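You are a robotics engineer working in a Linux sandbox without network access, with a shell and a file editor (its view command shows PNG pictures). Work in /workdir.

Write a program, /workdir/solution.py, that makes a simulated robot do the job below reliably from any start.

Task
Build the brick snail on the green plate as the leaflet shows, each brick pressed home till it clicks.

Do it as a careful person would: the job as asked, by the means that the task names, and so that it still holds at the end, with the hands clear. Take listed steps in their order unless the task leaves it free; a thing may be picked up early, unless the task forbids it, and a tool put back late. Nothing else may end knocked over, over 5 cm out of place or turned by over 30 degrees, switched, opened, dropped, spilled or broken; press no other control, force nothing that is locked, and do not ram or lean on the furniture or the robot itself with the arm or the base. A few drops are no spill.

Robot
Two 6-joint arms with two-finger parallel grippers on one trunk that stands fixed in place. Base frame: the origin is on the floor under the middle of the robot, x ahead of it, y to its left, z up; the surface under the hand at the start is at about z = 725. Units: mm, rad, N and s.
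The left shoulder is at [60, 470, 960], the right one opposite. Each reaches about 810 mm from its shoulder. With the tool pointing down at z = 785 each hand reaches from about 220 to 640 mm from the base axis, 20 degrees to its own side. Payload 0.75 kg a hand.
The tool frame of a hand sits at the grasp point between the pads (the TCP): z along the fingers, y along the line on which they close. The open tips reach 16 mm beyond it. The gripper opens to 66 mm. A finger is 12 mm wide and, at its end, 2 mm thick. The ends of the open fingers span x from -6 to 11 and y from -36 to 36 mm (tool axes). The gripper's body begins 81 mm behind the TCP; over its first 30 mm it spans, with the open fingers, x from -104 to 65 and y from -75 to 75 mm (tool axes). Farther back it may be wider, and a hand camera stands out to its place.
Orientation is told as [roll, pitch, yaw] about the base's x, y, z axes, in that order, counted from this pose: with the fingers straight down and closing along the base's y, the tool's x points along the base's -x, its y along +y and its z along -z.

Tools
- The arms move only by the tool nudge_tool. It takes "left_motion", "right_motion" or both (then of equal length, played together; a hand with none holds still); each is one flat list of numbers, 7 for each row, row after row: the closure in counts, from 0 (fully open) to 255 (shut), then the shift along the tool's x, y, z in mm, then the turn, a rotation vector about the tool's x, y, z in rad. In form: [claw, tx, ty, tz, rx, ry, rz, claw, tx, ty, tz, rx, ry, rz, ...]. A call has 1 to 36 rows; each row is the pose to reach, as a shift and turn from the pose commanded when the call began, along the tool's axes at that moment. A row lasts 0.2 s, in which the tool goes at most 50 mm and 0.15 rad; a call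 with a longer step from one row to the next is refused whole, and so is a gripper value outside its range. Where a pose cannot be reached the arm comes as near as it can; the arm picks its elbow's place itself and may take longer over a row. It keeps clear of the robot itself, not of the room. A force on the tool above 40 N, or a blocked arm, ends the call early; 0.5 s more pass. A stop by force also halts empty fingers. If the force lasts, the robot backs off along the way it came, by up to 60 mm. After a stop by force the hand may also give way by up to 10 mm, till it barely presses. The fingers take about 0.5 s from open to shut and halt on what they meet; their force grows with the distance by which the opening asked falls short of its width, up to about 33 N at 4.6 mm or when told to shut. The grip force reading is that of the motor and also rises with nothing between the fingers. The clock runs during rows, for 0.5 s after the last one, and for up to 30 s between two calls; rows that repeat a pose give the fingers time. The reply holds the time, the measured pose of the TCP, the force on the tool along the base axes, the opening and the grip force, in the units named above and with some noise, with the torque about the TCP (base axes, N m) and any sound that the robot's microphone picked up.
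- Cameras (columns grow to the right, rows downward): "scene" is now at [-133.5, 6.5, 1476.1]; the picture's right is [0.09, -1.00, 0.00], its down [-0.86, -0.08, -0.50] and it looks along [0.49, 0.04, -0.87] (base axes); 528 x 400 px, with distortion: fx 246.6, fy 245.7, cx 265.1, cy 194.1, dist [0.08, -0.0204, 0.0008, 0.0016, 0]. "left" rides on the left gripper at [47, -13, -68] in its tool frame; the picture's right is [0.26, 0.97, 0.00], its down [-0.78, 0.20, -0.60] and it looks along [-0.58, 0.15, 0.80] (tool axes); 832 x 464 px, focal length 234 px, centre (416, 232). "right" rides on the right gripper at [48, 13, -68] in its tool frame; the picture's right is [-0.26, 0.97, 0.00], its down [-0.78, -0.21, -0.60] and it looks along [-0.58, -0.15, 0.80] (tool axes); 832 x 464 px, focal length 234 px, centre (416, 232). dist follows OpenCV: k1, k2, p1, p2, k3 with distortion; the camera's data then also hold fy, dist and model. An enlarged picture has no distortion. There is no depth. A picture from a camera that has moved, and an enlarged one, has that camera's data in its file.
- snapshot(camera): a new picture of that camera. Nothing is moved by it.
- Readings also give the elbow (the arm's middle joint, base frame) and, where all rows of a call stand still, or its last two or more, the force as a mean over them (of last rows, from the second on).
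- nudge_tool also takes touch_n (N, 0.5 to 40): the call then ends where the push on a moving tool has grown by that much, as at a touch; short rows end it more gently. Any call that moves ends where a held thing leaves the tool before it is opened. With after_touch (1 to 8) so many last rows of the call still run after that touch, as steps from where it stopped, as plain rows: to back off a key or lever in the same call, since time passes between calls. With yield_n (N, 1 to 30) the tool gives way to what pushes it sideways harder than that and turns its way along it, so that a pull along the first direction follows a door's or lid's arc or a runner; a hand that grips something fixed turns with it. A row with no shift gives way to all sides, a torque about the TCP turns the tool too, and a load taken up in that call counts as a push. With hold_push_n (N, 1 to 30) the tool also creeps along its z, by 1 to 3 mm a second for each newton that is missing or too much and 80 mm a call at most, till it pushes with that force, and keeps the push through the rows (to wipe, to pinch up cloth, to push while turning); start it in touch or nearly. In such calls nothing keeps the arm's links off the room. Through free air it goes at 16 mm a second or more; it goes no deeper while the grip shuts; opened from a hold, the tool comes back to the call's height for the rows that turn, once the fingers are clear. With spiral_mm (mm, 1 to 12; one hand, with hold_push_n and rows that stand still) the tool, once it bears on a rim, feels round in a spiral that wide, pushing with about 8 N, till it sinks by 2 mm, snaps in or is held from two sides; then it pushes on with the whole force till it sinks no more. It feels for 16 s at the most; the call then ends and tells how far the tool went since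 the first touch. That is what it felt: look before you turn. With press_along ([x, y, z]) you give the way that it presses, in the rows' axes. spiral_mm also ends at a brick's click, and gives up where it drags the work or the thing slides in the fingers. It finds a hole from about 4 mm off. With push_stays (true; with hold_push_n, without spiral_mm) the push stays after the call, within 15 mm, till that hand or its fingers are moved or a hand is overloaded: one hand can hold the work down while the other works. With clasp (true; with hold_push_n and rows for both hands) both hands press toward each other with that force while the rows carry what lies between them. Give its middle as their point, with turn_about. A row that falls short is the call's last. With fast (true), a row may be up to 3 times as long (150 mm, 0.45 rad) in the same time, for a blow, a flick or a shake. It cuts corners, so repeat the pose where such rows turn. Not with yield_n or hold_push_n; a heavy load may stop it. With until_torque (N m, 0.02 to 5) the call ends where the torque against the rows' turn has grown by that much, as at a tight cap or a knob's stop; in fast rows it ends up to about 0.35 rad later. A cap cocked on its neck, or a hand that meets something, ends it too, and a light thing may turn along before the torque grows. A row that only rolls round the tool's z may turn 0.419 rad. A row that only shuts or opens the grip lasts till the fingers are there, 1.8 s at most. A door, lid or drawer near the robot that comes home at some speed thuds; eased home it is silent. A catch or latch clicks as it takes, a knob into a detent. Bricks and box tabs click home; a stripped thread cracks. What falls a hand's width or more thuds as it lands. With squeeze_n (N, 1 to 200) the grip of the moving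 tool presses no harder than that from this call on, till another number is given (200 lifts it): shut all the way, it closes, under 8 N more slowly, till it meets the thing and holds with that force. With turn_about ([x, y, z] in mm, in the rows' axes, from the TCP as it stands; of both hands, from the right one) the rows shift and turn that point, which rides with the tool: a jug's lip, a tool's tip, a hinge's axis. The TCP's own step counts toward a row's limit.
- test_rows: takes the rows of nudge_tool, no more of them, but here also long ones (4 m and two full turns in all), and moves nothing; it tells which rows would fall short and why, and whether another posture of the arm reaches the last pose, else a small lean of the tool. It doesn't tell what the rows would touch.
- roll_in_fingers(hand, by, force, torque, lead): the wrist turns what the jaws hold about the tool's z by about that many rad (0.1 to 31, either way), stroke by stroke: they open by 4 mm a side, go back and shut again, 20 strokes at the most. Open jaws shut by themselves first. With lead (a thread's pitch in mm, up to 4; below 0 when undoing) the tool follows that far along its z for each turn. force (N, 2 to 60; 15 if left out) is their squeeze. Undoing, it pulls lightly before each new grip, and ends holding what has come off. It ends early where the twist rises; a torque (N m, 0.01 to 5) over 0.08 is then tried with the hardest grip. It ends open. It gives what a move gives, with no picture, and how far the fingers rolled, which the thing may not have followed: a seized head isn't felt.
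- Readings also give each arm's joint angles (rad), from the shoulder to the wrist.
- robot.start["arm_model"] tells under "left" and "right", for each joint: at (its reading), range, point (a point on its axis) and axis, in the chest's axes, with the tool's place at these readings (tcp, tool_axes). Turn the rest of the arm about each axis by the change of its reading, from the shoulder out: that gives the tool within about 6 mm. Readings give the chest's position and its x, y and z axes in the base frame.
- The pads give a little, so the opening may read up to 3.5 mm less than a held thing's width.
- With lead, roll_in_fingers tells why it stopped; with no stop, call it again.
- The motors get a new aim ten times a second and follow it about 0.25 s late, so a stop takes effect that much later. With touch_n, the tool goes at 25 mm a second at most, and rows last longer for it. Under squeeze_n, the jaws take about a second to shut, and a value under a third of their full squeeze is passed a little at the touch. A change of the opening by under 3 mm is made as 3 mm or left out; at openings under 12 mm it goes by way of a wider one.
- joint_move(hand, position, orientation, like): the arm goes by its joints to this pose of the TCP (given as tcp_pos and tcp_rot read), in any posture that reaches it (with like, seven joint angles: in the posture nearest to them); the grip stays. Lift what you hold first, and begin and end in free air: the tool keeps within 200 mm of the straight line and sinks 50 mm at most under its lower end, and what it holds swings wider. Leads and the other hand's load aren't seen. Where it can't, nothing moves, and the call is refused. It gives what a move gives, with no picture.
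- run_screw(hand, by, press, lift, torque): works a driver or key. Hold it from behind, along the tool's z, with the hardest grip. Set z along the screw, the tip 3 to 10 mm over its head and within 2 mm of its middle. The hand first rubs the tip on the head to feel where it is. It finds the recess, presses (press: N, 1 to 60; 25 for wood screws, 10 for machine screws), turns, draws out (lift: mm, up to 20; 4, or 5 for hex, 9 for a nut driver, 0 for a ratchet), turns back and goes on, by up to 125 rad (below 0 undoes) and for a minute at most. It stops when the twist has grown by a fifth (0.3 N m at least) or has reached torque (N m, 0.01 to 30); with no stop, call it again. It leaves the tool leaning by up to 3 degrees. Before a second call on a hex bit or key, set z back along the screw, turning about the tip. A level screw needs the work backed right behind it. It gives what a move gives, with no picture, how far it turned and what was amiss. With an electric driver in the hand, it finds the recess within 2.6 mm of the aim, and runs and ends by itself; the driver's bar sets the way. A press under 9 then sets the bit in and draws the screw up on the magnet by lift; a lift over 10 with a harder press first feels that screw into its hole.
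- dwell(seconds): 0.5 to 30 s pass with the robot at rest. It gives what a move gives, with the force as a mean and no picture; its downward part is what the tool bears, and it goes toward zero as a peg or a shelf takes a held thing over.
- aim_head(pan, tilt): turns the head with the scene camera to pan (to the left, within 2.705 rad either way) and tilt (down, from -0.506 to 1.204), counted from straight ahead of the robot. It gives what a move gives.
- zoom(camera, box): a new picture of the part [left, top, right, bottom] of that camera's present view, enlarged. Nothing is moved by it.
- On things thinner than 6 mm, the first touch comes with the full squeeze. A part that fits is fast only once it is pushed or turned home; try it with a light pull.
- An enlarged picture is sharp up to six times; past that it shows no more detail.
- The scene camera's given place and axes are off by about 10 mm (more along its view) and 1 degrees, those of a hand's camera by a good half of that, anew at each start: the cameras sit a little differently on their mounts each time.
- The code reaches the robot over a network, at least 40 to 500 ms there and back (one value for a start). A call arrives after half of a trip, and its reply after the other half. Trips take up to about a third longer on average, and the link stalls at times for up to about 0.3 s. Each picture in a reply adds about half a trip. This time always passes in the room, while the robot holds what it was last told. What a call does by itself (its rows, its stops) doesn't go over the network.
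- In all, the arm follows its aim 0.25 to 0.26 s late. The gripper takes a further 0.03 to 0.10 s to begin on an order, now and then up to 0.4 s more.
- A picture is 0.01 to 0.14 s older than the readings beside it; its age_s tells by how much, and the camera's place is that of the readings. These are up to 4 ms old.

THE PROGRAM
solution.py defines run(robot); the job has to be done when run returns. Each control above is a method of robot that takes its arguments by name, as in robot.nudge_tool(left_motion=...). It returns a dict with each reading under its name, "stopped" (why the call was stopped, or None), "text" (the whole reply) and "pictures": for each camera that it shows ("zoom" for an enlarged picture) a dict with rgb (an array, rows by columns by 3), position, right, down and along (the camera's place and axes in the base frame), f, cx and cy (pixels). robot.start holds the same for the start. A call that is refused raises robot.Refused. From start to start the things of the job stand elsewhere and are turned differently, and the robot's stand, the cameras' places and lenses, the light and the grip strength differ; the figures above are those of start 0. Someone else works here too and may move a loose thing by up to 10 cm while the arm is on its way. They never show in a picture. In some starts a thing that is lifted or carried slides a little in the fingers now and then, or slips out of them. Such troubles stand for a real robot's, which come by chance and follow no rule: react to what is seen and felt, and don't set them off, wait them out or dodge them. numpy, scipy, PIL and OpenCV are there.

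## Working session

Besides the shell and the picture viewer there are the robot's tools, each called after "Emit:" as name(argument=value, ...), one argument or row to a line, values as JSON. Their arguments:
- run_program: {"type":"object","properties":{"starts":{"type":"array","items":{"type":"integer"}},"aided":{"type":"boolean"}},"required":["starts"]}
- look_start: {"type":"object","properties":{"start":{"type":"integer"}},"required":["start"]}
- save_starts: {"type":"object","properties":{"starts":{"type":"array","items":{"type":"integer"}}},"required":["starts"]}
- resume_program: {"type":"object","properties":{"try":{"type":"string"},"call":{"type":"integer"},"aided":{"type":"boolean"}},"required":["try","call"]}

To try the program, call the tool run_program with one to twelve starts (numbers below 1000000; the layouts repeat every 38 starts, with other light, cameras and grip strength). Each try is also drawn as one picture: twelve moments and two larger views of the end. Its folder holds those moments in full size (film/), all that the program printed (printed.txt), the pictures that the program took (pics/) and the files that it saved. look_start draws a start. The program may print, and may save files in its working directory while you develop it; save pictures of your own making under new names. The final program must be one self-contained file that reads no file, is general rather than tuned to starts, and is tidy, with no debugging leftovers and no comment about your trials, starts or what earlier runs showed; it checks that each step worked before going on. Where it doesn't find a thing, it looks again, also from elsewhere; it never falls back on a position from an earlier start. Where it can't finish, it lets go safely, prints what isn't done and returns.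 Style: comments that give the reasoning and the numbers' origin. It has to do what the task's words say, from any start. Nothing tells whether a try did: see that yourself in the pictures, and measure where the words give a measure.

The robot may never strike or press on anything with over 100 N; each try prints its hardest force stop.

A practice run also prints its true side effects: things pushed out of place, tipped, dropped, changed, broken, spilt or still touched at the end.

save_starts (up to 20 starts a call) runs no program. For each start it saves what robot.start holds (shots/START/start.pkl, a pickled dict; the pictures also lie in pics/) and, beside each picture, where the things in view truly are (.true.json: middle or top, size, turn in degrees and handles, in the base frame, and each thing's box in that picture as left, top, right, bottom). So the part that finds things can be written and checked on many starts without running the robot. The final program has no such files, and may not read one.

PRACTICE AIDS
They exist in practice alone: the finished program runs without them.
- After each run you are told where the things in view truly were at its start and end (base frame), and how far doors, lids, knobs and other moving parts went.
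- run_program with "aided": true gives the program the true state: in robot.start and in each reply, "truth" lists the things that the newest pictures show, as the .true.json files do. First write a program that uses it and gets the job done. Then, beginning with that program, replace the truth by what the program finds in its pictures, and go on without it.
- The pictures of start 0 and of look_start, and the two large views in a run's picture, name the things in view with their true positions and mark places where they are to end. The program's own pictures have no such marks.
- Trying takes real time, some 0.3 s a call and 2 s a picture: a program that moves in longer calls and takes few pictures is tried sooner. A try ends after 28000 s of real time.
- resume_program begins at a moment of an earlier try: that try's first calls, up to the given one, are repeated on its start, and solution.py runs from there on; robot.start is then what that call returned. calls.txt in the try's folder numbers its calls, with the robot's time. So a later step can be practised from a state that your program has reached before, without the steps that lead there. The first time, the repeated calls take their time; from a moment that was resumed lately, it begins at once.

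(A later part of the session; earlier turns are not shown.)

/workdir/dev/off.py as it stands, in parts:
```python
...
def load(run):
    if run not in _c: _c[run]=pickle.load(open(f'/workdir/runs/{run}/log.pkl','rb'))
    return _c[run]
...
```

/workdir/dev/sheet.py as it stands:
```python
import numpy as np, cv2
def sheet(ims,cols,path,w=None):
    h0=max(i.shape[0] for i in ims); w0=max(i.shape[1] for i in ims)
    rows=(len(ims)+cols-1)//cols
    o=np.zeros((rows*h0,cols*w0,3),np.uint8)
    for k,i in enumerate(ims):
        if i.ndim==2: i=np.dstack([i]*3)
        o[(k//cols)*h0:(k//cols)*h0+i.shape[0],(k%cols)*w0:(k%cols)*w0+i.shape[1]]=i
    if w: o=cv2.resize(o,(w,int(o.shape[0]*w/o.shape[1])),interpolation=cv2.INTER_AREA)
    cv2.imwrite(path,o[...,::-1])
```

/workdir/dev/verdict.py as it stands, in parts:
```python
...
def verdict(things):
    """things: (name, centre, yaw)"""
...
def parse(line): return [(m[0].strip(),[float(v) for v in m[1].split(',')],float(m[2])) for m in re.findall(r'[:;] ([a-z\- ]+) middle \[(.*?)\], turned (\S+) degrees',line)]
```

```bash
cd /workdir && cat > /tmp/look.py <<'EOF'
import pickle,sys,numpy as np
np.set_printoptions(suppress=True,linewidth=200,precision=1)
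run,a,b=sys.argv[1],int(sys.argv[2]),int(sys.argv[3])
L=pickle.load(open(f'runs/{run}/log.pkl','rb'))
for e in L:
    if a<=e['n']<=b:
        if e['control']=='state':
            T=e['pose']; print(e['n'],'state',e['arm'],T[:3,3],'tip',T[:3,3]+16*T[:3,2],'F',e['force'],'q-cmd',(e['q']-e['cmd'])*1e3)
        elif e['control']=='shift': print(e['n'],'shift',e['way'])
        elif e['control']=='nudge_tool':
            r=e['r']; h='left' if 'left_motion' in e['args'] else 'right'
            print(e['n'],'nudge',h,len(e['args'][h+'_motion'])//7,r[h+'_wrist_force'],r[h+'_gripper_width'],r['stopped'])
EOF
python3 /tmp/look.py 024_start18 278 288; echo; python3 /tmp/look.py 024_start53 176 185; echo; python3 /tmp/look.py 024_start54 262 270; cat dev/show.py
```

```text
278 nudge right 1 [-9.1, -7.5, -0.3] 44.5 None
278 state right [ 476.8 -116.5  815.8] tip [ 476.6 -116.7  799.8] F -0.3 q-cmd [ 5.   2.8  8.5  4.2  1.  -2. ]
279 nudge right 3 [-0.5, -0.2, 2.7] 44.5 None
279 state right [ 483.  -120.9  770.9] tip [ 482.7 -121.   754.9] F 2.7 q-cmd [ 9.1  4.6 -6.6  5.2 14.   2.3]
281 nudge right 1 [7.5, 6.6, -3.3] 44.5 None
281 state right [ 484.7 -121.3  766.1] tip [ 484.5 -121.3  750.1] F -3.3 q-cmd [ 6.5 39.4  9.4  5.6 -9.5 -2.8]
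282 nudge right 2 [-3.5, -1.6, -3.1] 44.5 None
282 state right [ 488.4 -122.6  770.7] tip [ 488.4 -122.6  754.7] F -3.1 q-cmd [  7.1  30.8  22.2   3.5 -16.9  -2.2]
282 shift [ 4.5 -0.6  3.3]
283 nudge right 4 [-5.4, -5.7, 2.2] 44.5 None
283 state right [ 493.1 -118.9  773.4] tip [ 493.3 -118.6  757.4] F 2.2 q-cmd [  6.6   3.6  19.1   4.3 -10.7  -3.5]
283 shift [  0.7   0.7 -13.2]
284 nudge right 7 [1.1, 1.6, 2.3] 44.5 None
284 state right [ 493.3 -118.5  757. ] tip [ 493.7 -118.   741. ] F 2.3 q-cmd [ 6.4 -1.8  2.5  5.6 -6.8 -4.9]
284 shift [ -4.3  -3.3 -23.9]
285 nudge right 3 [4.0, 3.4, -0.2] 44.5 None
285 state right [ 487.3 -123.3  744.6] tip [ 487.7 -122.9  728.6] F -0.2 q-cmd [ 6.5  8.6 -0.5  5.8 -5.  -5.9]
285 shift [-4.7 -3.9 -7.5]
286 nudge right 2 [1.0, 0.1, -0.6] 44.5 None
286 state right [ 486.8 -123.8  744.6] tip [ 487.1 -123.4  728.6] F -0.6 q-cmd [  6.8  12.1  10.5   5.1 -15.5  -5. ]
286 shift [1.4 1.  4.9]
287 nudge left 1 [-0.5, 0.1, -0.8] 60.5 None
287 state left [ 295.9  471.2 1002.6] tip [296.3 470.9 986.6] F -0.8 q-cmd [-16.8   0.7  19.7  12.7 -13.  -22.7]
288 nudge left 3 [0.1, -0.4, -4.7] 60.5 None
288 state left [ 292.8  473.3 1042.1] tip [ 293.7  473.1 1026.1] F -4.7 q-cmd [-6.1  7.4  7.5  7.7 -9.9 -6.4]

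176 nudge left 1 [-2.3, -0.4, 2.4] 44.4 None
176 state left [539.7 390.7 827.6] tip [539.7 390.5 811.6] F 2.4 q-cmd [-3.2 -5.6 -2.5  8.7 -2.3 -5.9]
177 nudge left 3 [1.6, -1.1, 1.9] 44.4 None
177 state left [542.9 394.5 785.4] tip [543.1 394.3 769.4] F 1.9 q-cmd [ -3.2 -11.6 -11.6  13.8   4.1  -6. ]
179 nudge left 1 [1.5, 0.7, 2.5] 44.4 None
179 state left [542.6 396.6 779.2] tip [542.8 396.5 763.2] F 2.5 q-cmd [ -7.8  -9.9 -10.7   4.3   1.4  -9.3]
180 nudge left 2 [1.6, 0.1, 2.3] 44.4 None
180 state left [538.4 395.4 772.5] tip [538.5 395.3 756.5] F 2.3 q-cmd [ -8.  -11.   -5.2   3.1  -2.9  -6.8]
180 shift [-3.3 -1.6 -5.8]
181 nudge left 3 [-2.4, 1.1, 2.6] 44.4 None
181 state left [537.1 395.  759.6] tip [537.2 395.  743.6] F 2.6 q-cmd [-7.7 -9.5 -1.   4.3 -1.6 -7.5]
181 shift [  1.   -0.4 -11.2]
182 nudge left 2 [-10.1, 2.3, 10.8] 45.5 None
182 state left [537.6 394.7 757.9] tip [537.7 394.7 741.9] F 10.8 q-cmd [ -5.8 -23.6   8.4   1.6   3.2  -3.9]
182 shift [ 2.3 -0.  -6.3]
183 nudge left 2 [-13.8, 2.7, 17.7] 45.9 None
183 state left [542.4 394.2 757.9] tip [542.6 394.2 741.9] F 17.7 q-cmd [ -5.6 -29.8   1.6   2.6   7.   -6. ]
183 shift [ 1.8  0.2 -4.6]
184 nudge left 1 [-8.2, 1.8, 13.9] 61.4 None
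184 state left [545.7 393.9 758.2] tip [546.1 393.8 742.2] F 13.9 q-cmd [ -5.1 -25.1  -9.2   0.2   6.2  -3.9]
185 nudge left 3 [-0.7, 0.3, -4.0] 61.0 None
185 state left [543.6 393.7 788.9] tip [543.7 393.6 772.9] F -4.0 q-cmd [-4.5 45.1 -0.5  1.5 -0.8 -4.7]

262 nudge left 1 [7.4, -4.5, -2.6] 45.0 None
262 state left [427.5 239.9 831.6] tip [427.7 239.8 815.6] F -2.6 q-cmd [-2.7 25.3 -1.   1.5 -4.1 -0.5]
263 nudge left 3 [2.0, -0.7, 2.8] 45.0 None
263 state left [423.9 239.7 783.9] tip [424.1 239.6 767.9] F 2.8 q-cmd [ -9.5 -10.8  -1.2   0.5 -12.2 -14.1]
265 nudge left 1 [-0.9, 1.8, 1.9] 45.0 None
265 state left [421.8 239.3 779.6] tip [421.9 239.2 763.6] F 1.9 q-cmd [-7.  -9.8  3.2  3.  -7.2 -3. ]
266 nudge left 5 [1.4, -1.0, 2.9] 45.0 None
266 state left [420.6 237.2 766.2] tip [420.7 237.1 750.2] F 2.9 q-cmd [ -4.9 -14.1  -0.2   1.8  -0.1   4.8]
266 shift [ -1.5  -1.  -15.9]
267 nudge left 3 [2.3, -1.1, 2.9] 45.0 None
267 state left [419.8 237.5 754.2] tip [419.9 237.4 738.2] F 2.9 q-cmd [ -2.9 -10.6  -0.4   1.6  -3.4   7. ]
267 shift [ -0.3   1.1 -10.6]
268 nudge left 1 [-1.0, 1.4, 6.5] 35.6 None
268 state left [419.5 237.7 754. ] tip [419.6 237.7 738. ] F 6.5 q-cmd [ -2.1 -10.5   0.3  -0.9  -3.1   8.7]
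269 nudge left 1 [-1.3, 0.8, 2.1] 50.8 None
269 state left [418.4 238.4 753.2] tip [418.4 238.4 737.2] F 2.1 q-cmd [-2.4 -8.4  0.1  0.5  1.7  7.5]
270 nudge left 3 [3.9, -2.6, -3.8] 50.8 None
270 state left [419.6 237.5 791.6] tip [419.8 237.4 775.6] F -3.8 q-cmd [-1.6 26.   3.7 -1.2 -7.4  8.8]
"""show.py run n1 n2 ... [crop=x0,y0,x1,y1] [cols=2] [w=1400]"""
import pickle,sys,numpy as np,cv2
from sheet import sheet
opt=dict(a.split('=') for a in sys.argv[1:] if '=' in a); ims=[]; L=None
for a in sys.argv[1:]:
    if '=' in a: continue
    if 'start' in a: L=[e for e in pickle.load(open(f'/workdir/runs/{a}/log.pkl','rb')) if e['control']=='look']; continue
    e=min(L,key=lambda e:abs(e['n']-int(a))); im=cv2.imdecode(e['png'],1)[...,::-1]
    if 'gamma' in opt: im=(255*(im/255.)**float(opt['gamma'])).astype(np.uint8)
    if 'crop' in opt: x0,y0,x1,y1=map(int,opt['crop'].split(',')); im=im[y0:y1,x0:x1]
    im=np.ascontiguousarray(im); cv2.putText(im,str(e['n']),(5,18),0,0.6,(0,255,255),2); ims.append(im)
sheet(ims,int(opt.get('cols',2)),'/workdir/pics/show.png',int(opt.get('w',1300)))
```

```bash
cd /workdir && cp dev/snail.py solution.py && python3 -c "import solution; print(solution.run)" && grep -n -i -E "truth|open\(|pickle|start ?[0-9]|trial|debug" solution.py; md5sum solution.py dev/snail_v024.py
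```

```text
<function run at 0x7f01768758a0>
e710d7f67785c1b838ea4b2bbef18a69  solution.py
e710d7f67785c1b838ea4b2bbef18a69  dev/snail_v024.py
```

Emit:
run_program(
  starts=[20,21,22,23,24,25],
)

```text
start 20: the program ran to its end; ended at 916 s after 633 calls; force stops 0; side effects: none; picture: runs/025_start20/film.png
truly, at the start (base frame, mm): green base plate middle [389.0, 72.0, 730.0], turned -108.0 degrees; yellow two-by-four brick middle [311.0, -170.0, 742.0], turned -72.0 degrees; yellow two-by-four brick middle [430.0, 451.0, 737.0], turned -158.0 degrees; red two-by-four brick middle [445.0, 363.0, 742.0], turned 89.0 degrees; orange two-by-two sloped brick middle [382.0, -201.0, 742.0], turned -75.0 degrees; orange two-by-two sloped brick middle [440.0, 247.0, 742.0], turned -73.0 degrees; red two-by-two building tile middle [367.0, -136.0, 733.0], turned -73.0 degrees; yellow two-by-two brick middle [374.0, 287.0, 742.0], turned 91.0 degrees; yellow two-by-two brick middle [332.0, -247.0, 742.0], turned 105.0 degrees; black round brick middle [315.0, 391.0, 742.0], turned 29.0 degrees; black round brick middle [365.0, 331.0, 742.0], turned 85.0 degrees; grey brick tray middle [387.0, -172.0, 732.0], turned -75.0 degrees; white brick tray middle [387.0, 319.0, 732.0], turned -93.0 degrees
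truly, at the end (base frame, mm): green base plate middle [383.0, 78.0, 730.0], turned -107.0 degrees; yellow two-by-four brick middle [393.0, 109.0, 743.0], turned -107.0 degrees; yellow two-by-four brick middle [374.0, 48.0, 743.0], turned 73.0 degrees; red two-by-four brick middle [379.0, 63.0, 762.0], turned 73.0 degrees; orange two-by-two sloped brick middle [383.0, 78.0, 782.0], turned 73.0 degrees; orange two-by-two sloped brick middle [374.0, 48.0, 782.0], turned -107.0 degrees; red two-by-two building tile middle [379.0, 63.0, 792.0], turned -17.0 degrees; yellow two-by-two brick middle [397.0, 124.0, 762.0], turned 163.0 degrees; yellow two-by-two brick middle [397.0, 124.0, 781.0], turned 163.0 degrees; black round brick middle [392.0, 134.0, 801.0], turned 12.0 degrees; black round brick middle [407.0, 130.0, 801.0], turned 68.0 degrees; white brick tray middle [388.0, 319.0, 732.0], turned -93.0 degrees; grey brick tray middle [388.0, -174.0, 732.0], turned -74.0 degrees
The snail is built.

start 21: the program ran to its end; ended at 948 s after 802 calls; force stops 0; side effects: none; picture: runs/025_start21/film.png
truly, at the start (base frame, mm): green base plate middle [377.0, 87.0, 730.0], turned -80.0 degrees; yellow two-by-four brick middle [316.0, -164.0, 742.0], turned -67.0 degrees; yellow two-by-four brick middle [323.0, 336.0, 742.0], turned 177.0 degrees; red two-by-four brick middle [455.0, 362.0, 742.0], turned 93.0 degrees; orange two-by-two sloped brick middle [389.0, -191.0, 742.0], turned -70.0 degrees; orange two-by-two sloped brick middle [439.0, 239.0, 742.0], turned 15.0 degrees; red two-by-two building tile middle [368.0, -127.0, 733.0], turned -69.0 degrees; yellow two-by-two brick middle [389.0, 282.0, 742.0], turned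 94.0 degrees; yellow two-by-two brick middle [342.0, -240.0, 742.0], turned 110.0 degrees; black round brick middle [312.0, 464.0, 737.0], turned -152.0 degrees; black round brick middle [401.0, 370.0, 742.0], turned -138.0 degrees; white brick tray middle [400.0, 315.0, 732.0], turned -90.0 degrees; grey brick tray middle [391.0, -161.0, 732.0], turned -70.0 degrees; brick snail leaflet middle [725.0, 109.0, 858.0], turned -89.0 degrees
truly, at the end (base frame, mm): green base plate middle [374.0, 87.0, 730.0], turned -80.0 degrees; yellow two-by-four brick middle [369.0, 119.0, 743.0], turned 100.0 degrees; yellow two-by-four brick middle [380.0, 56.0, 743.0], turned 100.0 degrees; red two-by-four brick middle [377.0, 72.0, 762.0], turned -80.0 degrees; orange two-by-two sloped brick middle [374.0, 87.0, 782.0], turned 100.0 degrees; orange two-by-two sloped brick middle [380.0, 56.0, 781.0], turned -80.0 degrees; red two-by-two building tile middle [377.0, 72.0, 792.0], turned -170.0 degrees; yellow two-by-two brick middle [366.0, 134.0, 762.0], turned 10.0 degrees; yellow two-by-two brick middle [366.0, 134.0, 782.0], turned 10.0 degrees; black round brick middle [372.0, 144.0, 801.0], turned -143.0 degrees; black round brick middle [356.0, 141.0, 801.0], turned -130.0 degrees; white brick tray middle [400.0, 315.0, 732.0], turned -90.0 degrees; grey brick tray middle [392.0, -160.0, 732.0], turned -70.0 degrees
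The snail is built.

start 22: the program ran to its end; ended at 686 s after 635 calls; force stops 2, the hardest at 47 N; side effects: none; picture: runs/025_start22/film.png
truly, at the start (base frame, mm): green base plate middle [353.0, -6.0, 730.0], turned 42.0 degrees; yellow two-by-four brick middle [329.0, -257.0, 742.0], turned -66.0 degrees; yellow two-by-four brick middle [461.0, 368.0, 737.0], turned -147.0 degrees; red two-by-four brick middle [459.0, 281.0, 742.0], turned -150.0 degrees; orange two-by-two sloped brick middle [402.0, -282.0, 742.0], turned -69.0 degrees; orange two-by-two sloped brick middle [452.0, 157.0, 742.0], turned -64.0 degrees; red two-by-two building tile middle [381.0, -219.0, 733.0], turned -68.0 degrees; yellow two-by-two brick middle [389.0, 182.0, 742.0], turned 94.0 degrees; yellow two-by-two brick middle [357.0, -332.0, 742.0], turned 111.0 degrees; black round brick middle [351.0, 385.0, 737.0], turned 9.0 degrees; black round brick middle [351.0, 259.0, 742.0], turned 55.0 degrees; grey brick tray middle [404.0, -252.0, 732.0], turned -69.0 degrees; white brick tray middle [400.0, 215.0, 732.0], turned -90.0 degrees; brick snail leaflet middle [734.0, -67.0, 858.0], turned -100.0 degrees
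truly, at the end (base frame, mm): green base plate middle [353.0, 6.0, 730.0], turned 41.0 degrees; yellow two-by-four brick middle [329.0, -15.0, 743.0], turned -139.0 degrees; yellow two-by-four brick middle [377.0, 27.0, 743.0], turned 41.0 degrees; red two-by-four brick middle [365.0, 17.0, 762.0], turned 41.0 degrees; orange two-by-two sloped brick middle [353.0, 6.0, 781.0], turned -139.0 degrees; orange two-by-two sloped brick middle [377.0, 27.0, 782.0], turned 41.0 degrees; red two-by-two building tile middle [365.0, 17.0, 792.0], turned -49.0 degrees; yellow two-by-two brick middle [317.0, -25.0, 781.0], turned -49.0 degrees; yellow two-by-two brick middle [317.0, -25.0, 762.0], turned 131.0 degrees; black round brick middle [305.0, -24.0, 801.0], turned -42.0 degrees; black round brick middle [316.0, -36.0, 801.0], turned 8.0 degrees; grey brick tray middle [404.0, -252.0, 732.0], turned -69.0 degrees; white brick tray middle [400.0, 215.0, 732.0], turned -90.0 degrees
The snail is built.

start 23: the program ran to its end; ended at 899 s after 691 calls; force stops 0; side effects: none; picture: runs/025_start23/film.png
truly, at the start (base frame, mm): green base plate middle [415.0, -43.0, 730.0], turned -133.0 degrees; yellow two-by-four brick middle [329.0, -254.0, 742.0], turned -84.0 degrees; yellow two-by-four brick middle [317.0, 266.0, 742.0], turned 101.0 degrees; red two-by-four brick middle [464.0, 259.0, 742.0], turned -154.0 degrees; orange two-by-two sloped brick middle [391.0, -300.0, 742.0], turned -87.0 degrees; orange two-by-two sloped brick middle [466.0, 176.0, 742.0], turned -117.0 degrees; red two-by-two building tile middle [390.0, -233.0, 733.0], turned -86.0 degrees; yellow two-by-two brick middle [383.0, 179.0, 742.0], turned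 95.0 degrees; yellow two-by-two brick middle [332.0, -334.0, 742.0], turned 93.0 degrees; black round brick middle [273.0, 332.0, 737.0], turned -171.0 degrees; black round brick middle [286.0, 384.0, 737.0], turned -126.0 degrees; white brick tray middle [394.0, 211.0, 732.0], turned -89.0 degrees; grey brick tray middle [402.0, -272.0, 732.0], turned -87.0 degrees
truly, at the end (base frame, mm): green base plate middle [412.0, -52.0, 730.0], turned -134.0 degrees; yellow two-by-four brick middle [434.0, -29.0, 743.0], turned -134.0 degrees; yellow two-by-four brick middle [390.0, -76.0, 743.0], turned 46.0 degrees; red two-by-four brick middle [423.0, -41.0, 762.0], turned -134.0 degrees; orange two-by-two sloped brick middle [434.0, -29.0, 782.0], turned 46.0 degrees; orange two-by-two sloped brick middle [412.0, -52.0, 781.0], turned -134.0 degrees; red two-by-two building tile middle [423.0, -41.0, 792.0], turned -44.0 degrees; yellow two-by-two brick middle [378.0, -87.0, 781.0], turned 136.0 degrees; yellow two-by-two brick middle [378.0, -87.0, 762.0], turned 136.0 degrees; black round brick middle [379.0, -98.0, 801.0], turned 95.0 degrees; black round brick middle [367.0, -87.0, 801.0], turned -171.0 degrees; grey brick tray middle [402.0, -270.0, 732.0], turned -87.0 degrees; white brick tray middle [394.0, 211.0, 732.0], turned -89.0 degrees
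After 9 bricks: the hand doesn't get to the brick
The snail is built.

start 24: the program ran to its end; ended at 886 s after 645 calls; force stops 0; side effects: none; picture: runs/025_start24/film.png
truly, at the start (base frame, mm): green base plate middle [452.0, -59.0, 730.0], turned -14.0 degrees; yellow two-by-four brick middle [282.0, -258.0, 742.0], turned -81.0 degrees; yellow two-by-four brick middle [470.0, 369.0, 737.0], turned -144.0 degrees; red two-by-four brick middle [308.0, 379.0, 737.0], turned -40.0 degrees; orange two-by-two sloped brick middle [346.0, -302.0, 742.0], turned -84.0 degrees; orange two-by-two sloped brick middle [475.0, 141.0, 742.0], turned 105.0 degrees; red two-by-two building tile middle [342.0, -235.0, 733.0], turned -83.0 degrees; yellow two-by-two brick middle [389.0, 182.0, 742.0], turned 94.0 degrees; yellow two-by-two brick middle [289.0, -338.0, 742.0], turned 95.0 degrees; black round brick middle [474.0, 255.0, 742.0], turned -135.0 degrees; black round brick middle [300.0, 214.0, 742.0], turned 43.0 degrees; grey brick tray middle [356.0, -273.0, 732.0], turned -84.0 degrees; white brick tray middle [400.0, 215.0, 732.0], turned -90.0 degrees; brick snail leaflet middle [709.0, -125.0, 858.0], turned -104.0 degrees
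truly, at the end (base frame, mm): green base plate middle [446.0, -64.0, 730.0], turned -14.0 degrees; yellow two-by-four brick middle [477.0, -72.0, 743.0], turned -14.0 degrees; yellow two-by-four brick middle [415.0, -56.0, 743.0], turned -14.0 degrees; red two-by-four brick middle [462.0, -68.0, 762.0], turned -14.0 degrees; orange two-by-two sloped brick middle [477.0, -72.0, 782.0], turned -14.0 degrees; orange two-by-two sloped brick middle [446.0, -64.0, 782.0], turned 166.0 degrees; red two-by-two building tile middle [462.0, -68.0, 792.0], turned 76.0 degrees; yellow two-by-two brick middle [400.0, -52.0, 782.0], turned -104.0 degrees; yellow two-by-two brick middle [400.0, -52.0, 762.0], turned -104.0 degrees; black round brick middle [394.0, -43.0, 801.0], turned -60.0 degrees; black round brick middle [390.0, -58.0, 801.0], turned 118.0 degrees; grey brick tray middle [356.0, -273.0, 732.0], turned -84.0 degrees; white brick tray middle [400.0, 215.0, 732.0], turned -90.0 degrees
The snail is built.

start 25: the program ran to its end; ended at 755 s after 586 calls; force stops 0; side effects: none; picture: runs/025_start25/film.png
truly, at the start (base frame, mm): green base plate middle [343.0, -73.0, 730.0], turned 69.0 degrees; yellow two-by-four brick middle [337.0, -281.0, 742.0], turned -101.0 degrees; yellow two-by-four brick middle [367.0, 314.0, 737.0], turned 5.0 degrees; red two-by-four brick middle [424.0, 203.0, 742.0], turned 99.0 degrees; orange two-by-two sloped brick middle [383.0, -344.0, 742.0], turned -104.0 degrees; orange two-by-two sloped brick middle [544.0, 86.0, 737.0], turned 92.0 degrees; red two-by-two building tile middle [401.0, -279.0, 733.0], turned -102.0 degrees; yellow two-by-two brick middle [366.0, 117.0, 742.0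], turned 100.0 degrees; yellow two-by-two brick middle [317.0, -359.0, 742.0], turned 76.0 degrees; black round brick middle [316.0, 220.0, 742.0], turned 172.0 degrees; white brick tray middle [374.0, 151.0, 732.0], turned -84.0 degrees; grey brick tray middle [401.0, -320.0, 732.0], turned -104.0 degrees
truly, at the end (base frame, mm): green base plate middle [333.0, -54.0, 730.0], turned 70.0 degrees; yellow two-by-four brick middle [344.0, -24.0, 743.0], turned -110.0 degrees; yellow two-by-four brick middle [322.0, -84.0, 743.0], turned -110.0 degrees; red two-by-four brick middle [339.0, -39.0, 762.0], turned 70.0 degrees; orange two-by-two sloped brick middle [344.0, -24.0, 782.0], turned 70.0 degrees; orange two-by-two sloped brick middle [333.0, -54.0, 782.0], turned -110.0 degrees; red two-by-two building tile middle [338.0, -39.0, 792.0], turned -110.0 degrees; yellow two-by-two brick middle [317.0, -99.0, 782.0], turned -20.0 degrees; yellow two-by-two brick middle [317.0, -99.0, 762.0], turned 70.0 degrees; black round brick middle [306.0, -104.0, 801.0], turned -154.0 degrees; black round brick middle [322.0, -109.0, 801.0], turned 152.0 degrees; grey brick tray middle [401.0, -320.0, 732.0], turned -104.0 degrees; white brick tray middle [374.0, 151.0, 732.0], turned -84.0 degrees
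The snail is built.
```

```bash
cd /workdir && md5sum solution.py dev/snail_v024.py && ls runs | tail -7 && cat > /tmp/v025.py <<'EOF'
import sys; sys.path.insert(0,'dev')
from verdict import *
E={
20:": green base plate middle [383.0, 78.0, 730.0], turned -107.0 degrees; yellow two-by-four brick middle [393.0, 109.0, 743.0], turned -107.0 degrees; yellow two-by-four brick middle [374.0, 48.0, 743.0], turned 73.0 degrees; red two-by-four brick middle [379.0, 63.0, 762.0], turned 73.0 degrees; orange two-by-two sloped brick middle [383.0, 78.0, 782.0], turned 73.0 degrees; orange two-by-two sloped brick middle [374.0, 48.0, 782.0], turned -107.0 degrees; red two-by-two building tile middle [379.0, 63.0, 792.0], turned -17.0 degrees; yellow two-by-two brick middle [397.0, 124.0, 762.0], turned 163.0 degrees; yellow two-by-two brick middle [397.0, 124.0, 781.0], turned 163.0 degrees; black round brick middle [392.0, 134.0, 801.0], turned 12.0 degrees; black round brick middle [407.0, 130.0, 801.0], turned 68.0 degrees",
21:": green base plate middle [374.0, 87.0, 730.0], turned -80.0 degrees; yellow two-by-four brick middle [369.0, 119.0, 743.0], turned 100.0 degrees; yellow two-by-four brick middle [380.0, 56.0, 743.0], turned 100.0 degrees; red two-by-four brick middle [377.0, 72.0, 762.0], turned -80.0 degrees; orange two-by-two sloped brick middle [374.0, 87.0, 782.0], turned 100.0 degrees; orange two-by-two sloped brick middle [380.0, 56.0, 781.0], turned -80.0 degrees; red two-by-two building tile middle [377.0, 72.0, 792.0], turned -170.0 degrees; yellow two-by-two brick middle [366.0, 134.0, 762.0], turned 10.0 degrees; yellow two-by-two brick middle [366.0, 134.0, 782.0], turned 10.0 degrees; black round brick middle [372.0, 144.0, 801.0], turned -143.0 degrees; black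 round brick middle [356.0, 141.0, 801.0], turned -130.0 degrees",
22:": green base plate middle [353.0, 6.0, 730.0], turned 41.0 degrees; yellow two-by-four brick middle [329.0, -15.0, 743.0], turned -139.0 degrees; yellow two-by-four brick middle [377.0, 27.0, 743.0], turned 41.0 degrees; red two-by-four brick middle [365.0, 17.0, 762.0], turned 41.0 degrees; orange two-by-two sloped brick middle [353.0, 6.0, 781.0], turned -139.0 degrees; orange two-by-two sloped brick middle [377.0, 27.0, 782.0], turned 41.0 degrees; red two-by-two building tile middle [365.0, 17.0, 792.0], turned -49.0 degrees; yellow two-by-two brick middle [317.0, -25.0, 781.0], turned -49.0 degrees; yellow two-by-two brick middle [317.0, -25.0, 762.0], turned 131.0 degrees; black round brick middle [305.0, -24.0, 801.0], turned -42.0 degrees; black round brick middle [316.0, -36.0, 801.0], turned 8.0 degrees",
23:": green base plate middle [412.0, -52.0, 730.0], turned -134.0 degrees; yellow two-by-four brick middle [434.0, -29.0, 743.0], turned -134.0 degrees; yellow two-by-four brick middle [390.0, -76.0, 743.0], turned 46.0 degrees; red two-by-four brick middle [423.0, -41.0, 762.0], turned -134.0 degrees; orange two-by-two sloped brick middle [434.0, -29.0, 782.0], turned 46.0 degrees; orange two-by-two sloped brick middle [412.0, -52.0, 781.0], turned -134.0 degrees; red two-by-two building tile middle [423.0, -41.0, 792.0], turned -44.0 degrees; yellow two-by-two brick middle [378.0, -87.0, 781.0], turned 136.0 degrees; yellow two-by-two brick middle [378.0, -87.0, 762.0], turned 136.0 degrees; black round brick middle [379.0, -98.0, 801.0], turned 95.0 degrees; black round brick middle [367.0, -87.0, 801.0], turned -171.0 degrees",
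24:": green base plate middle [446.0, -64.0, 730.0], turned -14.0 degrees; yellow two-by-four brick middle [477.0, -72.0, 743.0], turned -14.0 degrees; yellow two-by-four brick middle [415.0, -56.0, 743.0], turned -14.0 degrees; red two-by-four brick middle [462.0, -68.0, 762.0], turned -14.0 degrees; orange two-by-two sloped brick middle [477.0, -72.0, 782.0], turned -14.0 degrees; orange two-by-two sloped brick middle [446.0, -64.0, 782.0], turned 166.0 degrees; red two-by-two building tile middle [462.0, -68.0, 792.0], turned 76.0 degrees; yellow two-by-two brick middle [400.0, -52.0, 782.0], turned -104.0 degrees; yellow two-by-two brick middle [400.0, -52.0, 762.0], turned -104.0 degrees; black round brick middle [394.0, -43.0, 801.0], turned -60.0 degrees; black round brick middle [390.0, -58.0, 801.0], turned 118.0 degrees",
25:": green base plate middle [333.0, -54.0, 730.0], turned 70.0 degrees; yellow two-by-four brick middle [344.0, -24.0, 743.0], turned -110.0 degrees; yellow two-by-four brick middle [322.0, -84.0, 743.0], turned -110.0 degrees; red two-by-four brick middle [339.0, -39.0, 762.0], turned 70.0 degrees; orange two-by-two sloped brick middle [344.0, -24.0, 782.0], turned 70.0 degrees; orange two-by-two sloped brick middle [333.0, -54.0, 782.0], turned -110.0 degrees; red two-by-two building tile middle [338.0, -39.0, 792.0], turned -110.0 degrees; yellow two-by-two brick middle [317.0, -99.0, 782.0], turned -20.0 degrees; yellow two-by-two brick middle [317.0, -99.0, 762.0], turned 70.0 degrees; black round brick middle [306.0, -104.0, 801.0], turned -154.0 degrees; black round brick middle [322.0, -109.0, 801.0], turned 152.0 degrees"}
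for k,l in E.items(): print(k,verdict(parse(l)))
EOF
python3 /tmp/v025.py
```

```text
e710d7f67785c1b838ea4b2bbef18a69  solution.py
e710d7f67785c1b838ea4b2bbef18a69  dev/snail_v024.py
024_start79
025_start20
025_start21
025_start22
025_start23
025_start24
025_start25
20 ALL TEN RIGHT
21 ALL TEN RIGHT
22 ALL TEN RIGHT
23 ALL TEN RIGHT
24 ALL TEN RIGHT
25 ALL TEN RIGHT
```

View /workdir/runs/025_start22/film.png

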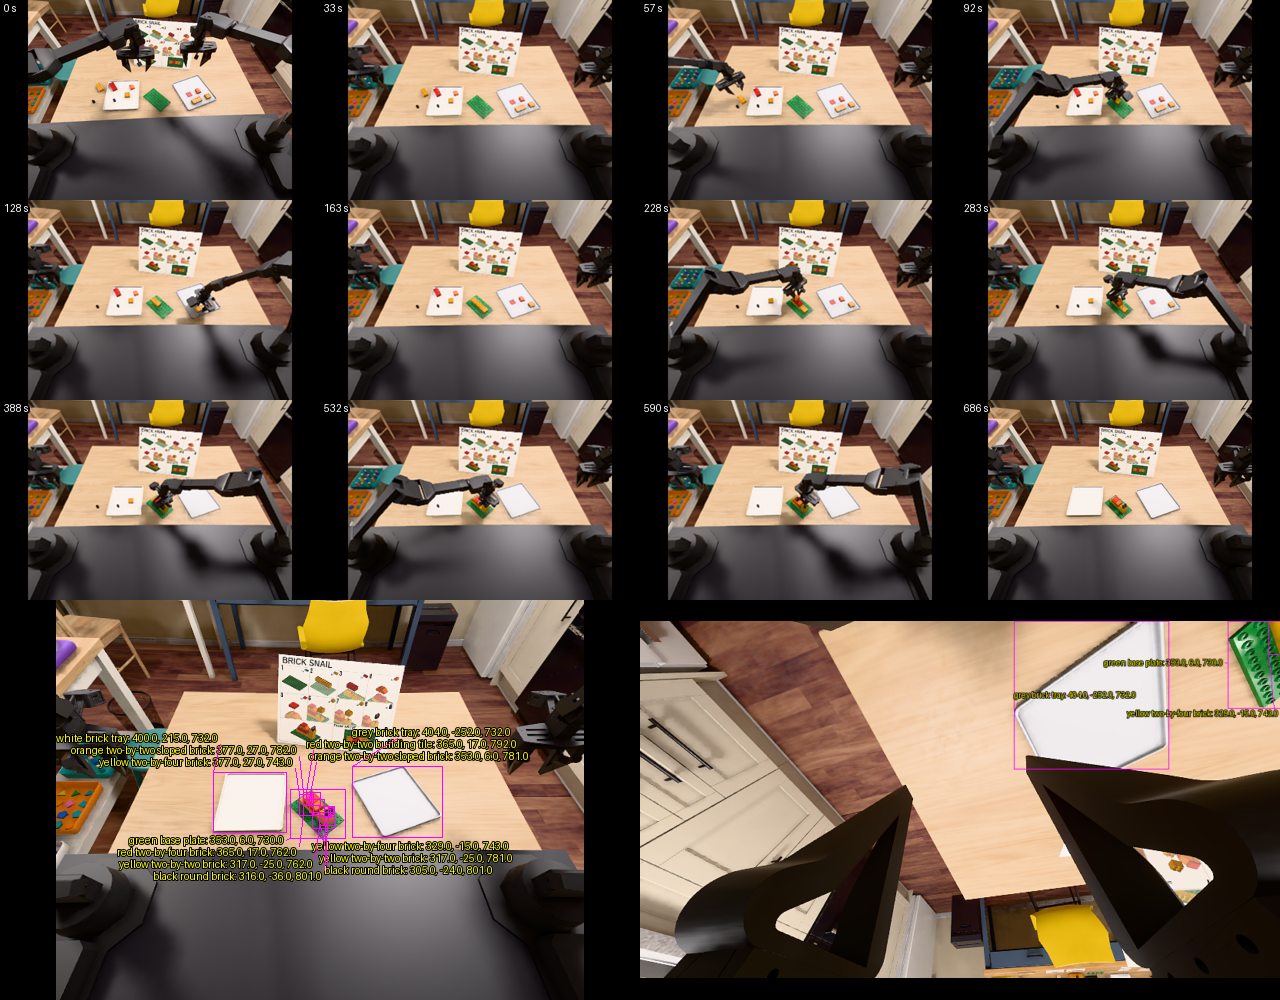

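Emit:
run_program(
  starts=[26,27,28,29,30,31],
)

```text
start 26: the program ran to its end; ended at 620 s after 574 calls; force stops 0; side effects: none; picture: runs/026_start26/film.png
truly, at the start (base frame, mm): green base plate middle [401.0, 72.0, 730.0], turned 93.0 degrees; yellow two-by-four brick middle [313.0, -156.0, 742.0], turned -82.0 degrees; yellow two-by-four brick middle [469.0, 462.0, 737.0], turned -10.0 degrees; red two-by-four brick middle [368.0, 439.0, 737.0], turned -2.0 degrees; orange two-by-two sloped brick middle [377.0, -201.0, 742.0], turned -85.0 degrees; orange two-by-two sloped brick middle [446.0, 253.0, 742.0], turned -47.0 degrees; red two-by-two building tile middle [374.0, -134.0, 733.0], turned -84.0 degrees; yellow two-by-two brick middle [389.0, 282.0, 742.0], turned 94.0 degrees; yellow two-by-two brick middle [319.0, -236.0, 742.0], turned 94.0 degrees; black round brick middle [350.0, 390.0, 742.0], turned 122.0 degrees; black round brick middle [484.0, 329.0, 742.0], turned -157.0 degrees; grey brick tray middle [387.0, -173.0, 732.0], turned -85.0 degrees; white brick tray middle [400.0, 315.0, 732.0], turned -90.0 degrees; brick snail leaflet middle [736.0, 94.0, 858.0], turned -78.0 degrees
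truly, at the end (base frame, mm): green base plate middle [405.0, 69.0, 730.0], turned 94.0 degrees; yellow two-by-four brick middle [403.0, 101.0, 743.0], turned 94.0 degrees; yellow two-by-four brick middle [408.0, 37.0, 743.0], turned -86.0 degrees; red two-by-four brick middle [407.0, 53.0, 762.0], turned -86.0 degrees; orange two-by-two sloped brick middle [405.0, 69.0, 782.0], turned 94.0 degrees; orange two-by-two sloped brick middle [408.0, 37.0, 782.0], turned -86.0 degrees; red two-by-two building tile middle [406.0, 53.0, 792.0], turned -176.0 degrees; yellow two-by-two brick middle [402.0, 117.0, 762.0], turned 4.0 degrees; yellow two-by-two brick middle [402.0, 117.0, 782.0], turned 4.0 degrees; black round brick middle [393.0, 124.0, 801.0], turned 126.0 degrees; black round brick middle [409.0, 125.0, 801.0], turned -151.0 degrees; white brick tray middle [402.0, 301.0, 732.0], turned -91.0 degrees; grey brick tray middle [387.0, -172.0, 732.0], turned -85.0 degrees
The snail is built.

start 27: the program ran to its end; ended at 751 s after 567 calls; force stops 0; side effects: none; picture: runs/026_start27/film.png
truly, at the start (base frame, mm): green base plate middle [396.0, -107.0, 730.0], turned -73.0 degrees; yellow two-by-four brick middle [322.0, -302.0, 742.0], turned -87.0 degrees; yellow two-by-four brick middle [393.0, 214.0, 742.0], turned -87.0 degrees; red two-by-four brick middle [455.0, 212.0, 742.0], turned 93.0 degrees; orange two-by-two sloped brick middle [381.0, -352.0, 742.0], turned -91.0 degrees; orange two-by-two sloped brick middle [561.0, 116.0, 737.0], turned -60.0 degrees; red two-by-two building tile middle [384.0, -285.0, 733.0], turned -89.0 degrees; yellow two-by-two brick middle [389.0, 132.0, 742.0], turned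 94.0 degrees; yellow two-by-two brick middle [320.0, -382.0, 742.0], turned 89.0 degrees; black round brick middle [456.0, 287.0, 737.0], turned 126.0 degrees; black round brick middle [412.0, 304.0, 737.0], turned -175.0 degrees; grey brick tray middle [394.0, -325.0, 732.0], turned -90.0 degrees; white brick tray middle [400.0, 165.0, 732.0], turned -90.0 degrees
truly, at the end (base frame, mm): green base plate middle [390.0, -110.0, 730.0], turned -74.0 degrees; yellow two-by-four brick middle [381.0, -80.0, 743.0], turned -74.0 degrees; yellow two-by-four brick middle [399.0, -141.0, 743.0], turned 106.0 degrees; red two-by-four brick middle [386.0, -95.0, 762.0], turned -74.0 degrees; orange two-by-two sloped brick middle [381.0, -80.0, 782.0], turned 106.0 degrees; orange two-by-two sloped brick middle [390.0, -110.0, 782.0], turned -74.0 degrees; red two-by-two building tile middle [386.0, -95.0, 792.0], turned -164.0 degrees; yellow two-by-two brick middle [404.0, -156.0, 781.0], turned 16.0 degrees; yellow two-by-two brick middle [404.0, -156.0, 762.0], turned -74.0 degrees; black round brick middle [398.0, -166.0, 801.0], turned 143.0 degrees; black round brick middle [414.0, -162.0, 801.0], turned -158.0 degrees; grey brick tray middle [394.0, -325.0, 732.0], turned -90.0 degrees; white brick tray middle [401.0, 169.0, 732.0], turned -90.0 degrees
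The snail is built.

start 28: the program ran to its end; ended at 1088 s after 1012 calls; force stops 0; side effects: none; picture: runs/026_start28/film.png
truly, at the start (base frame, mm): green base plate middle [450.0, -59.0, 730.0], turned -19.0 degrees; yellow two-by-four brick middle [323.0, -242.0, 742.0], turned -87.0 degrees; yellow two-by-four brick middle [451.0, 371.0, 737.0], turned -21.0 degrees; red two-by-four brick middle [373.0, 257.0, 742.0], turned -6.0 degrees; orange two-by-two sloped brick middle [383.0, -292.0, 742.0], turned -90.0 degrees; orange two-by-two sloped brick middle [490.0, 139.0, 742.0], turned 167.0 degrees; red two-by-two building tile middle [386.0, -226.0, 733.0], turned -89.0 degrees; yellow two-by-two brick middle [389.0, 182.0, 742.0], turned 94.0 degrees; yellow two-by-two brick middle [322.0, -323.0, 742.0], turned 89.0 degrees; black round brick middle [340.0, 212.0, 742.0], turned 121.0 degrees; black round brick middle [270.0, 377.0, 737.0], turned 41.0 degrees; grey brick tray middle [395.0, -265.0, 732.0], turned -90.0 degrees; white brick tray middle [400.0, 215.0, 732.0], turned -90.0 degrees; brick snail leaflet middle [756.0, -77.0, 858.0], turned -108.0 degrees
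truly, at the end (base frame, mm): green base plate middle [442.0, -70.0, 730.0], turned -24.0 degrees; yellow two-by-four brick middle [471.0, -83.0, 743.0], turned -24.0 degrees; yellow two-by-four brick middle [413.0, -57.0, 743.0], turned -24.0 degrees; red two-by-four brick middle [457.0, -77.0, 762.0], turned 156.0 degrees; orange two-by-two sloped brick middle [471.0, -83.0, 781.0], turned -24.0 degrees; orange two-by-two sloped brick middle [442.0, -70.0, 782.0], turned 156.0 degrees; red two-by-two building tile middle [457.0, -77.0, 792.0], turned -24.0 degrees; yellow two-by-two brick middle [398.0, -51.0, 782.0], turned -114.0 degrees; yellow two-by-two brick middle [398.0, -51.0, 762.0], turned -114.0 degrees; black round brick middle [388.0, -55.0, 801.0], turned -170.0 degrees; black round brick middle [394.0, -40.0, 801.0], turned 108.0 degrees; grey brick tray middle [395.0, -259.0, 732.0], turned -91.0 degrees; white brick tray middle [401.0, 217.0, 732.0], turned -90.0 degrees
After 5 bricks: the brick has slid too far up the fingers
The snail is built.

start 29: the program ran to its end; ended at 589 s after 521 calls; force stops 0; side effects: none; picture: runs/026_start29/film.png
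truly, at the start (base frame, mm): green base plate middle [367.0, -31.0, 730.0], turned 89.0 degrees; yellow two-by-four brick middle [337.0, -233.0, 742.0], turned -91.0 degrees; yellow two-by-four brick middle [442.0, 370.0, 737.0], turned 78.0 degrees; red two-by-four brick middle [449.0, 257.0, 742.0], turned 93.0 degrees; orange two-by-two sloped brick middle [393.0, -287.0, 742.0], turned -94.0 degrees; orange two-by-two sloped brick middle [447.0, 133.0, 742.0], turned 113.0 degrees; red two-by-two building tile middle [400.0, -221.0, 733.0], turned -93.0 degrees; yellow two-by-two brick middle [382.0, 178.0, 742.0], turned 94.0 degrees; yellow two-by-two brick middle [330.0, -313.0, 742.0], turned 85.0 degrees; black round brick middle [303.0, 282.0, 742.0], turned -9.0 degrees; black round brick middle [385.0, 377.0, 737.0], turned -11.0 degrees; white brick tray middle [394.0, 210.0, 732.0], turned -90.0 degrees; grey brick tray middle [407.0, -261.0, 732.0], turned -94.0 degrees; brick snail leaflet middle [754.0, -68.0, 858.0], turned -82.0 degrees
truly, at the end (base frame, mm): green base plate middle [365.0, -39.0, 730.0], turned 89.0 degrees; yellow two-by-four brick middle [365.0, -71.0, 743.0], turned -91.0 degrees; yellow two-by-four brick middle [366.0, -7.0, 743.0], turned -91.0 degrees; red two-by-four brick middle [365.0, -55.0, 762.0], turned -91.0 degrees; orange two-by-two sloped brick middle [365.0, -71.0, 781.0], turned -91.0 degrees; orange two-by-two sloped brick middle [365.0, -39.0, 781.0], turned 89.0 degrees; red two-by-two building tile middle [365.0, -55.0, 792.0], turned -91.0 degrees; yellow two-by-two brick middle [366.0, 9.0, 762.0], turned -1.0 degrees; yellow two-by-two brick middle [366.0, 9.0, 781.0], turned 89.0 degrees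; black round brick middle [358.0, 17.0, 801.0], turned -9.0 degrees; black round brick middle [374.0, 17.0, 801.0], turned -9.0 degrees; grey brick tray middle [401.0, -261.0, 732.0], turned -94.0 degrees; white brick tray middle [394.0, 210.0, 732.0], turned -90.0 degrees
After 2 bricks: the hand doesn't get to the brick
The snail is built.

start 30: the program ran to its end; ended at 642 s after 611 calls; force stops 0; side effects: none; picture: runs/026_start30/film.png
truly, at the start (base frame, mm): green base plate middle [449.0, -31.0, 730.0], turned -166.0 degrees; yellow two-by-four brick middle [331.0, -228.0, 742.0], turned -99.0 degrees; yellow two-by-four brick middle [361.0, 238.0, 742.0], turned 158.0 degrees; red two-by-four brick middle [413.0, 392.0, 737.0], turned 177.0 degrees; orange two-by-two sloped brick middle [379.0, -289.0, 742.0], turned -102.0 degrees; orange two-by-two sloped brick middle [543.0, 201.0, 737.0], turned -14.0 degrees; red two-by-two building tile middle [396.0, -225.0, 733.0], turned -101.0 degrees; yellow two-by-two brick middle [389.0, 182.0, 742.0], turned 94.0 degrees; yellow two-by-two brick middle [313.0, -306.0, 742.0], turned 77.0 degrees; black round brick middle [349.0, 363.0, 737.0], turned -56.0 degrees; black round brick middle [274.0, 247.0, 737.0], turned -137.0 degrees; white brick tray middle [400.0, 215.0, 732.0], turned -90.0 degrees; grey brick tray middle [397.0, -266.0, 732.0], turned -102.0 degrees; brick snail leaflet middle [696.0, -67.0, 858.0], turned -93.0 degrees
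truly, at the end (base frame, mm): green base plate middle [435.0, -37.0, 730.0], turned -172.0 degrees; yellow two-by-four brick middle [467.0, -32.0, 743.0], turned -172.0 degrees; yellow two-by-four brick middle [403.0, -42.0, 743.0], turned 8.0 degrees; red two-by-four brick middle [451.0, -35.0, 762.0], turned -172.0 degrees; orange two-by-two sloped brick middle [467.0, -32.0, 782.0], turned 8.0 degrees; orange two-by-two sloped brick middle [435.0, -37.0, 782.0], turned -172.0 degrees; red two-by-two building tile middle [451.0, -35.0, 792.0], turned -172.0 degrees; yellow two-by-two brick middle [387.0, -44.0, 782.0], turned 98.0 degrees; yellow two-by-two brick middle [387.0, -44.0, 762.0], turned 8.0 degrees; black round brick middle [380.0, -53.0, 801.0], turned 42.0 degrees; black round brick middle [378.0, -37.0, 801.0], turned 141.0 degrees; grey brick tray middle [392.0, -264.0, 732.0], turned -102.0 degrees; white brick tray middle [400.0, 215.0, 732.0], turned -90.0 degrees
After 4 bricks: the hand doesn't get to the brick
The snail is built.

start 31: the program ran to its end; ended at 892 s after 649 calls; force stops 0; side effects: none; picture: runs/026_start31/film.png
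truly, at the start (base frame, mm): green base plate middle [451.0, 60.0, 730.0], turned -19.0 degrees; yellow two-by-four brick middle [276.0, -216.0, 742.0], turned -72.0 degrees; yellow two-by-four brick middle [477.0, 420.0, 737.0], turned -119.0 degrees; red two-by-four brick middle [355.0, 417.0, 737.0], turned 125.0 degrees; orange two-by-two sloped brick middle [347.0, -249.0, 742.0], turned -75.0 degrees; orange two-by-two sloped brick middle [456.0, 203.0, 742.0], turned -7.0 degrees; red two-by-two building tile middle [332.0, -183.0, 733.0], turned -74.0 degrees; yellow two-by-two brick middle [389.0, 232.0, 742.0], turned 94.0 degrees; yellow two-by-two brick middle [296.0, -294.0, 742.0], turned 105.0 degrees; black round brick middle [298.0, 282.0, 742.0], turned 7.0 degrees; black round brick middle [397.0, 326.0, 742.0], turned -20.0 degrees; white brick tray middle [400.0, 265.0, 732.0], turned -90.0 degrees; grey brick tray middle [352.0, -219.0, 732.0], turned -75.0 degrees
truly, at the end (base frame, mm): green base plate middle [441.0, 63.0, 730.0], turned -19.0 degrees; yellow two-by-four brick middle [411.0, 74.0, 743.0], turned 161.0 degrees; yellow two-by-four brick middle [472.0, 53.0, 743.0], turned 161.0 degrees; red two-by-four brick middle [456.0, 58.0, 762.0], turned 161.0 degrees; orange two-by-two sloped brick middle [441.0, 63.0, 782.0], turned 161.0 degrees; orange two-by-two sloped brick middle [472.0, 53.0, 782.0], turned -19.0 degrees; red two-by-two building tile middle [456.0, 58.0, 792.0], turned -110.0 degrees; yellow two-by-two brick middle [396.0, 79.0, 762.0], turned 71.0 degrees; yellow two-by-two brick middle [396.0, 79.0, 781.0], turned 71.0 degrees; black round brick middle [386.0, 74.0, 801.0], turned -102.0 degrees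; black round brick middle [391.0, 89.0, 801.0], turned -129.0 degrees; white brick tray middle [400.0, 265.0, 732.0], turned -90.0 degrees; grey brick tray middle [352.0, -219.0, 732.0], turned -75.0 degrees
After 0 bricks: stopped in row 9 (left hand): the held thing left the tool; the commanded pose is now the measured one
The snail is built.
```

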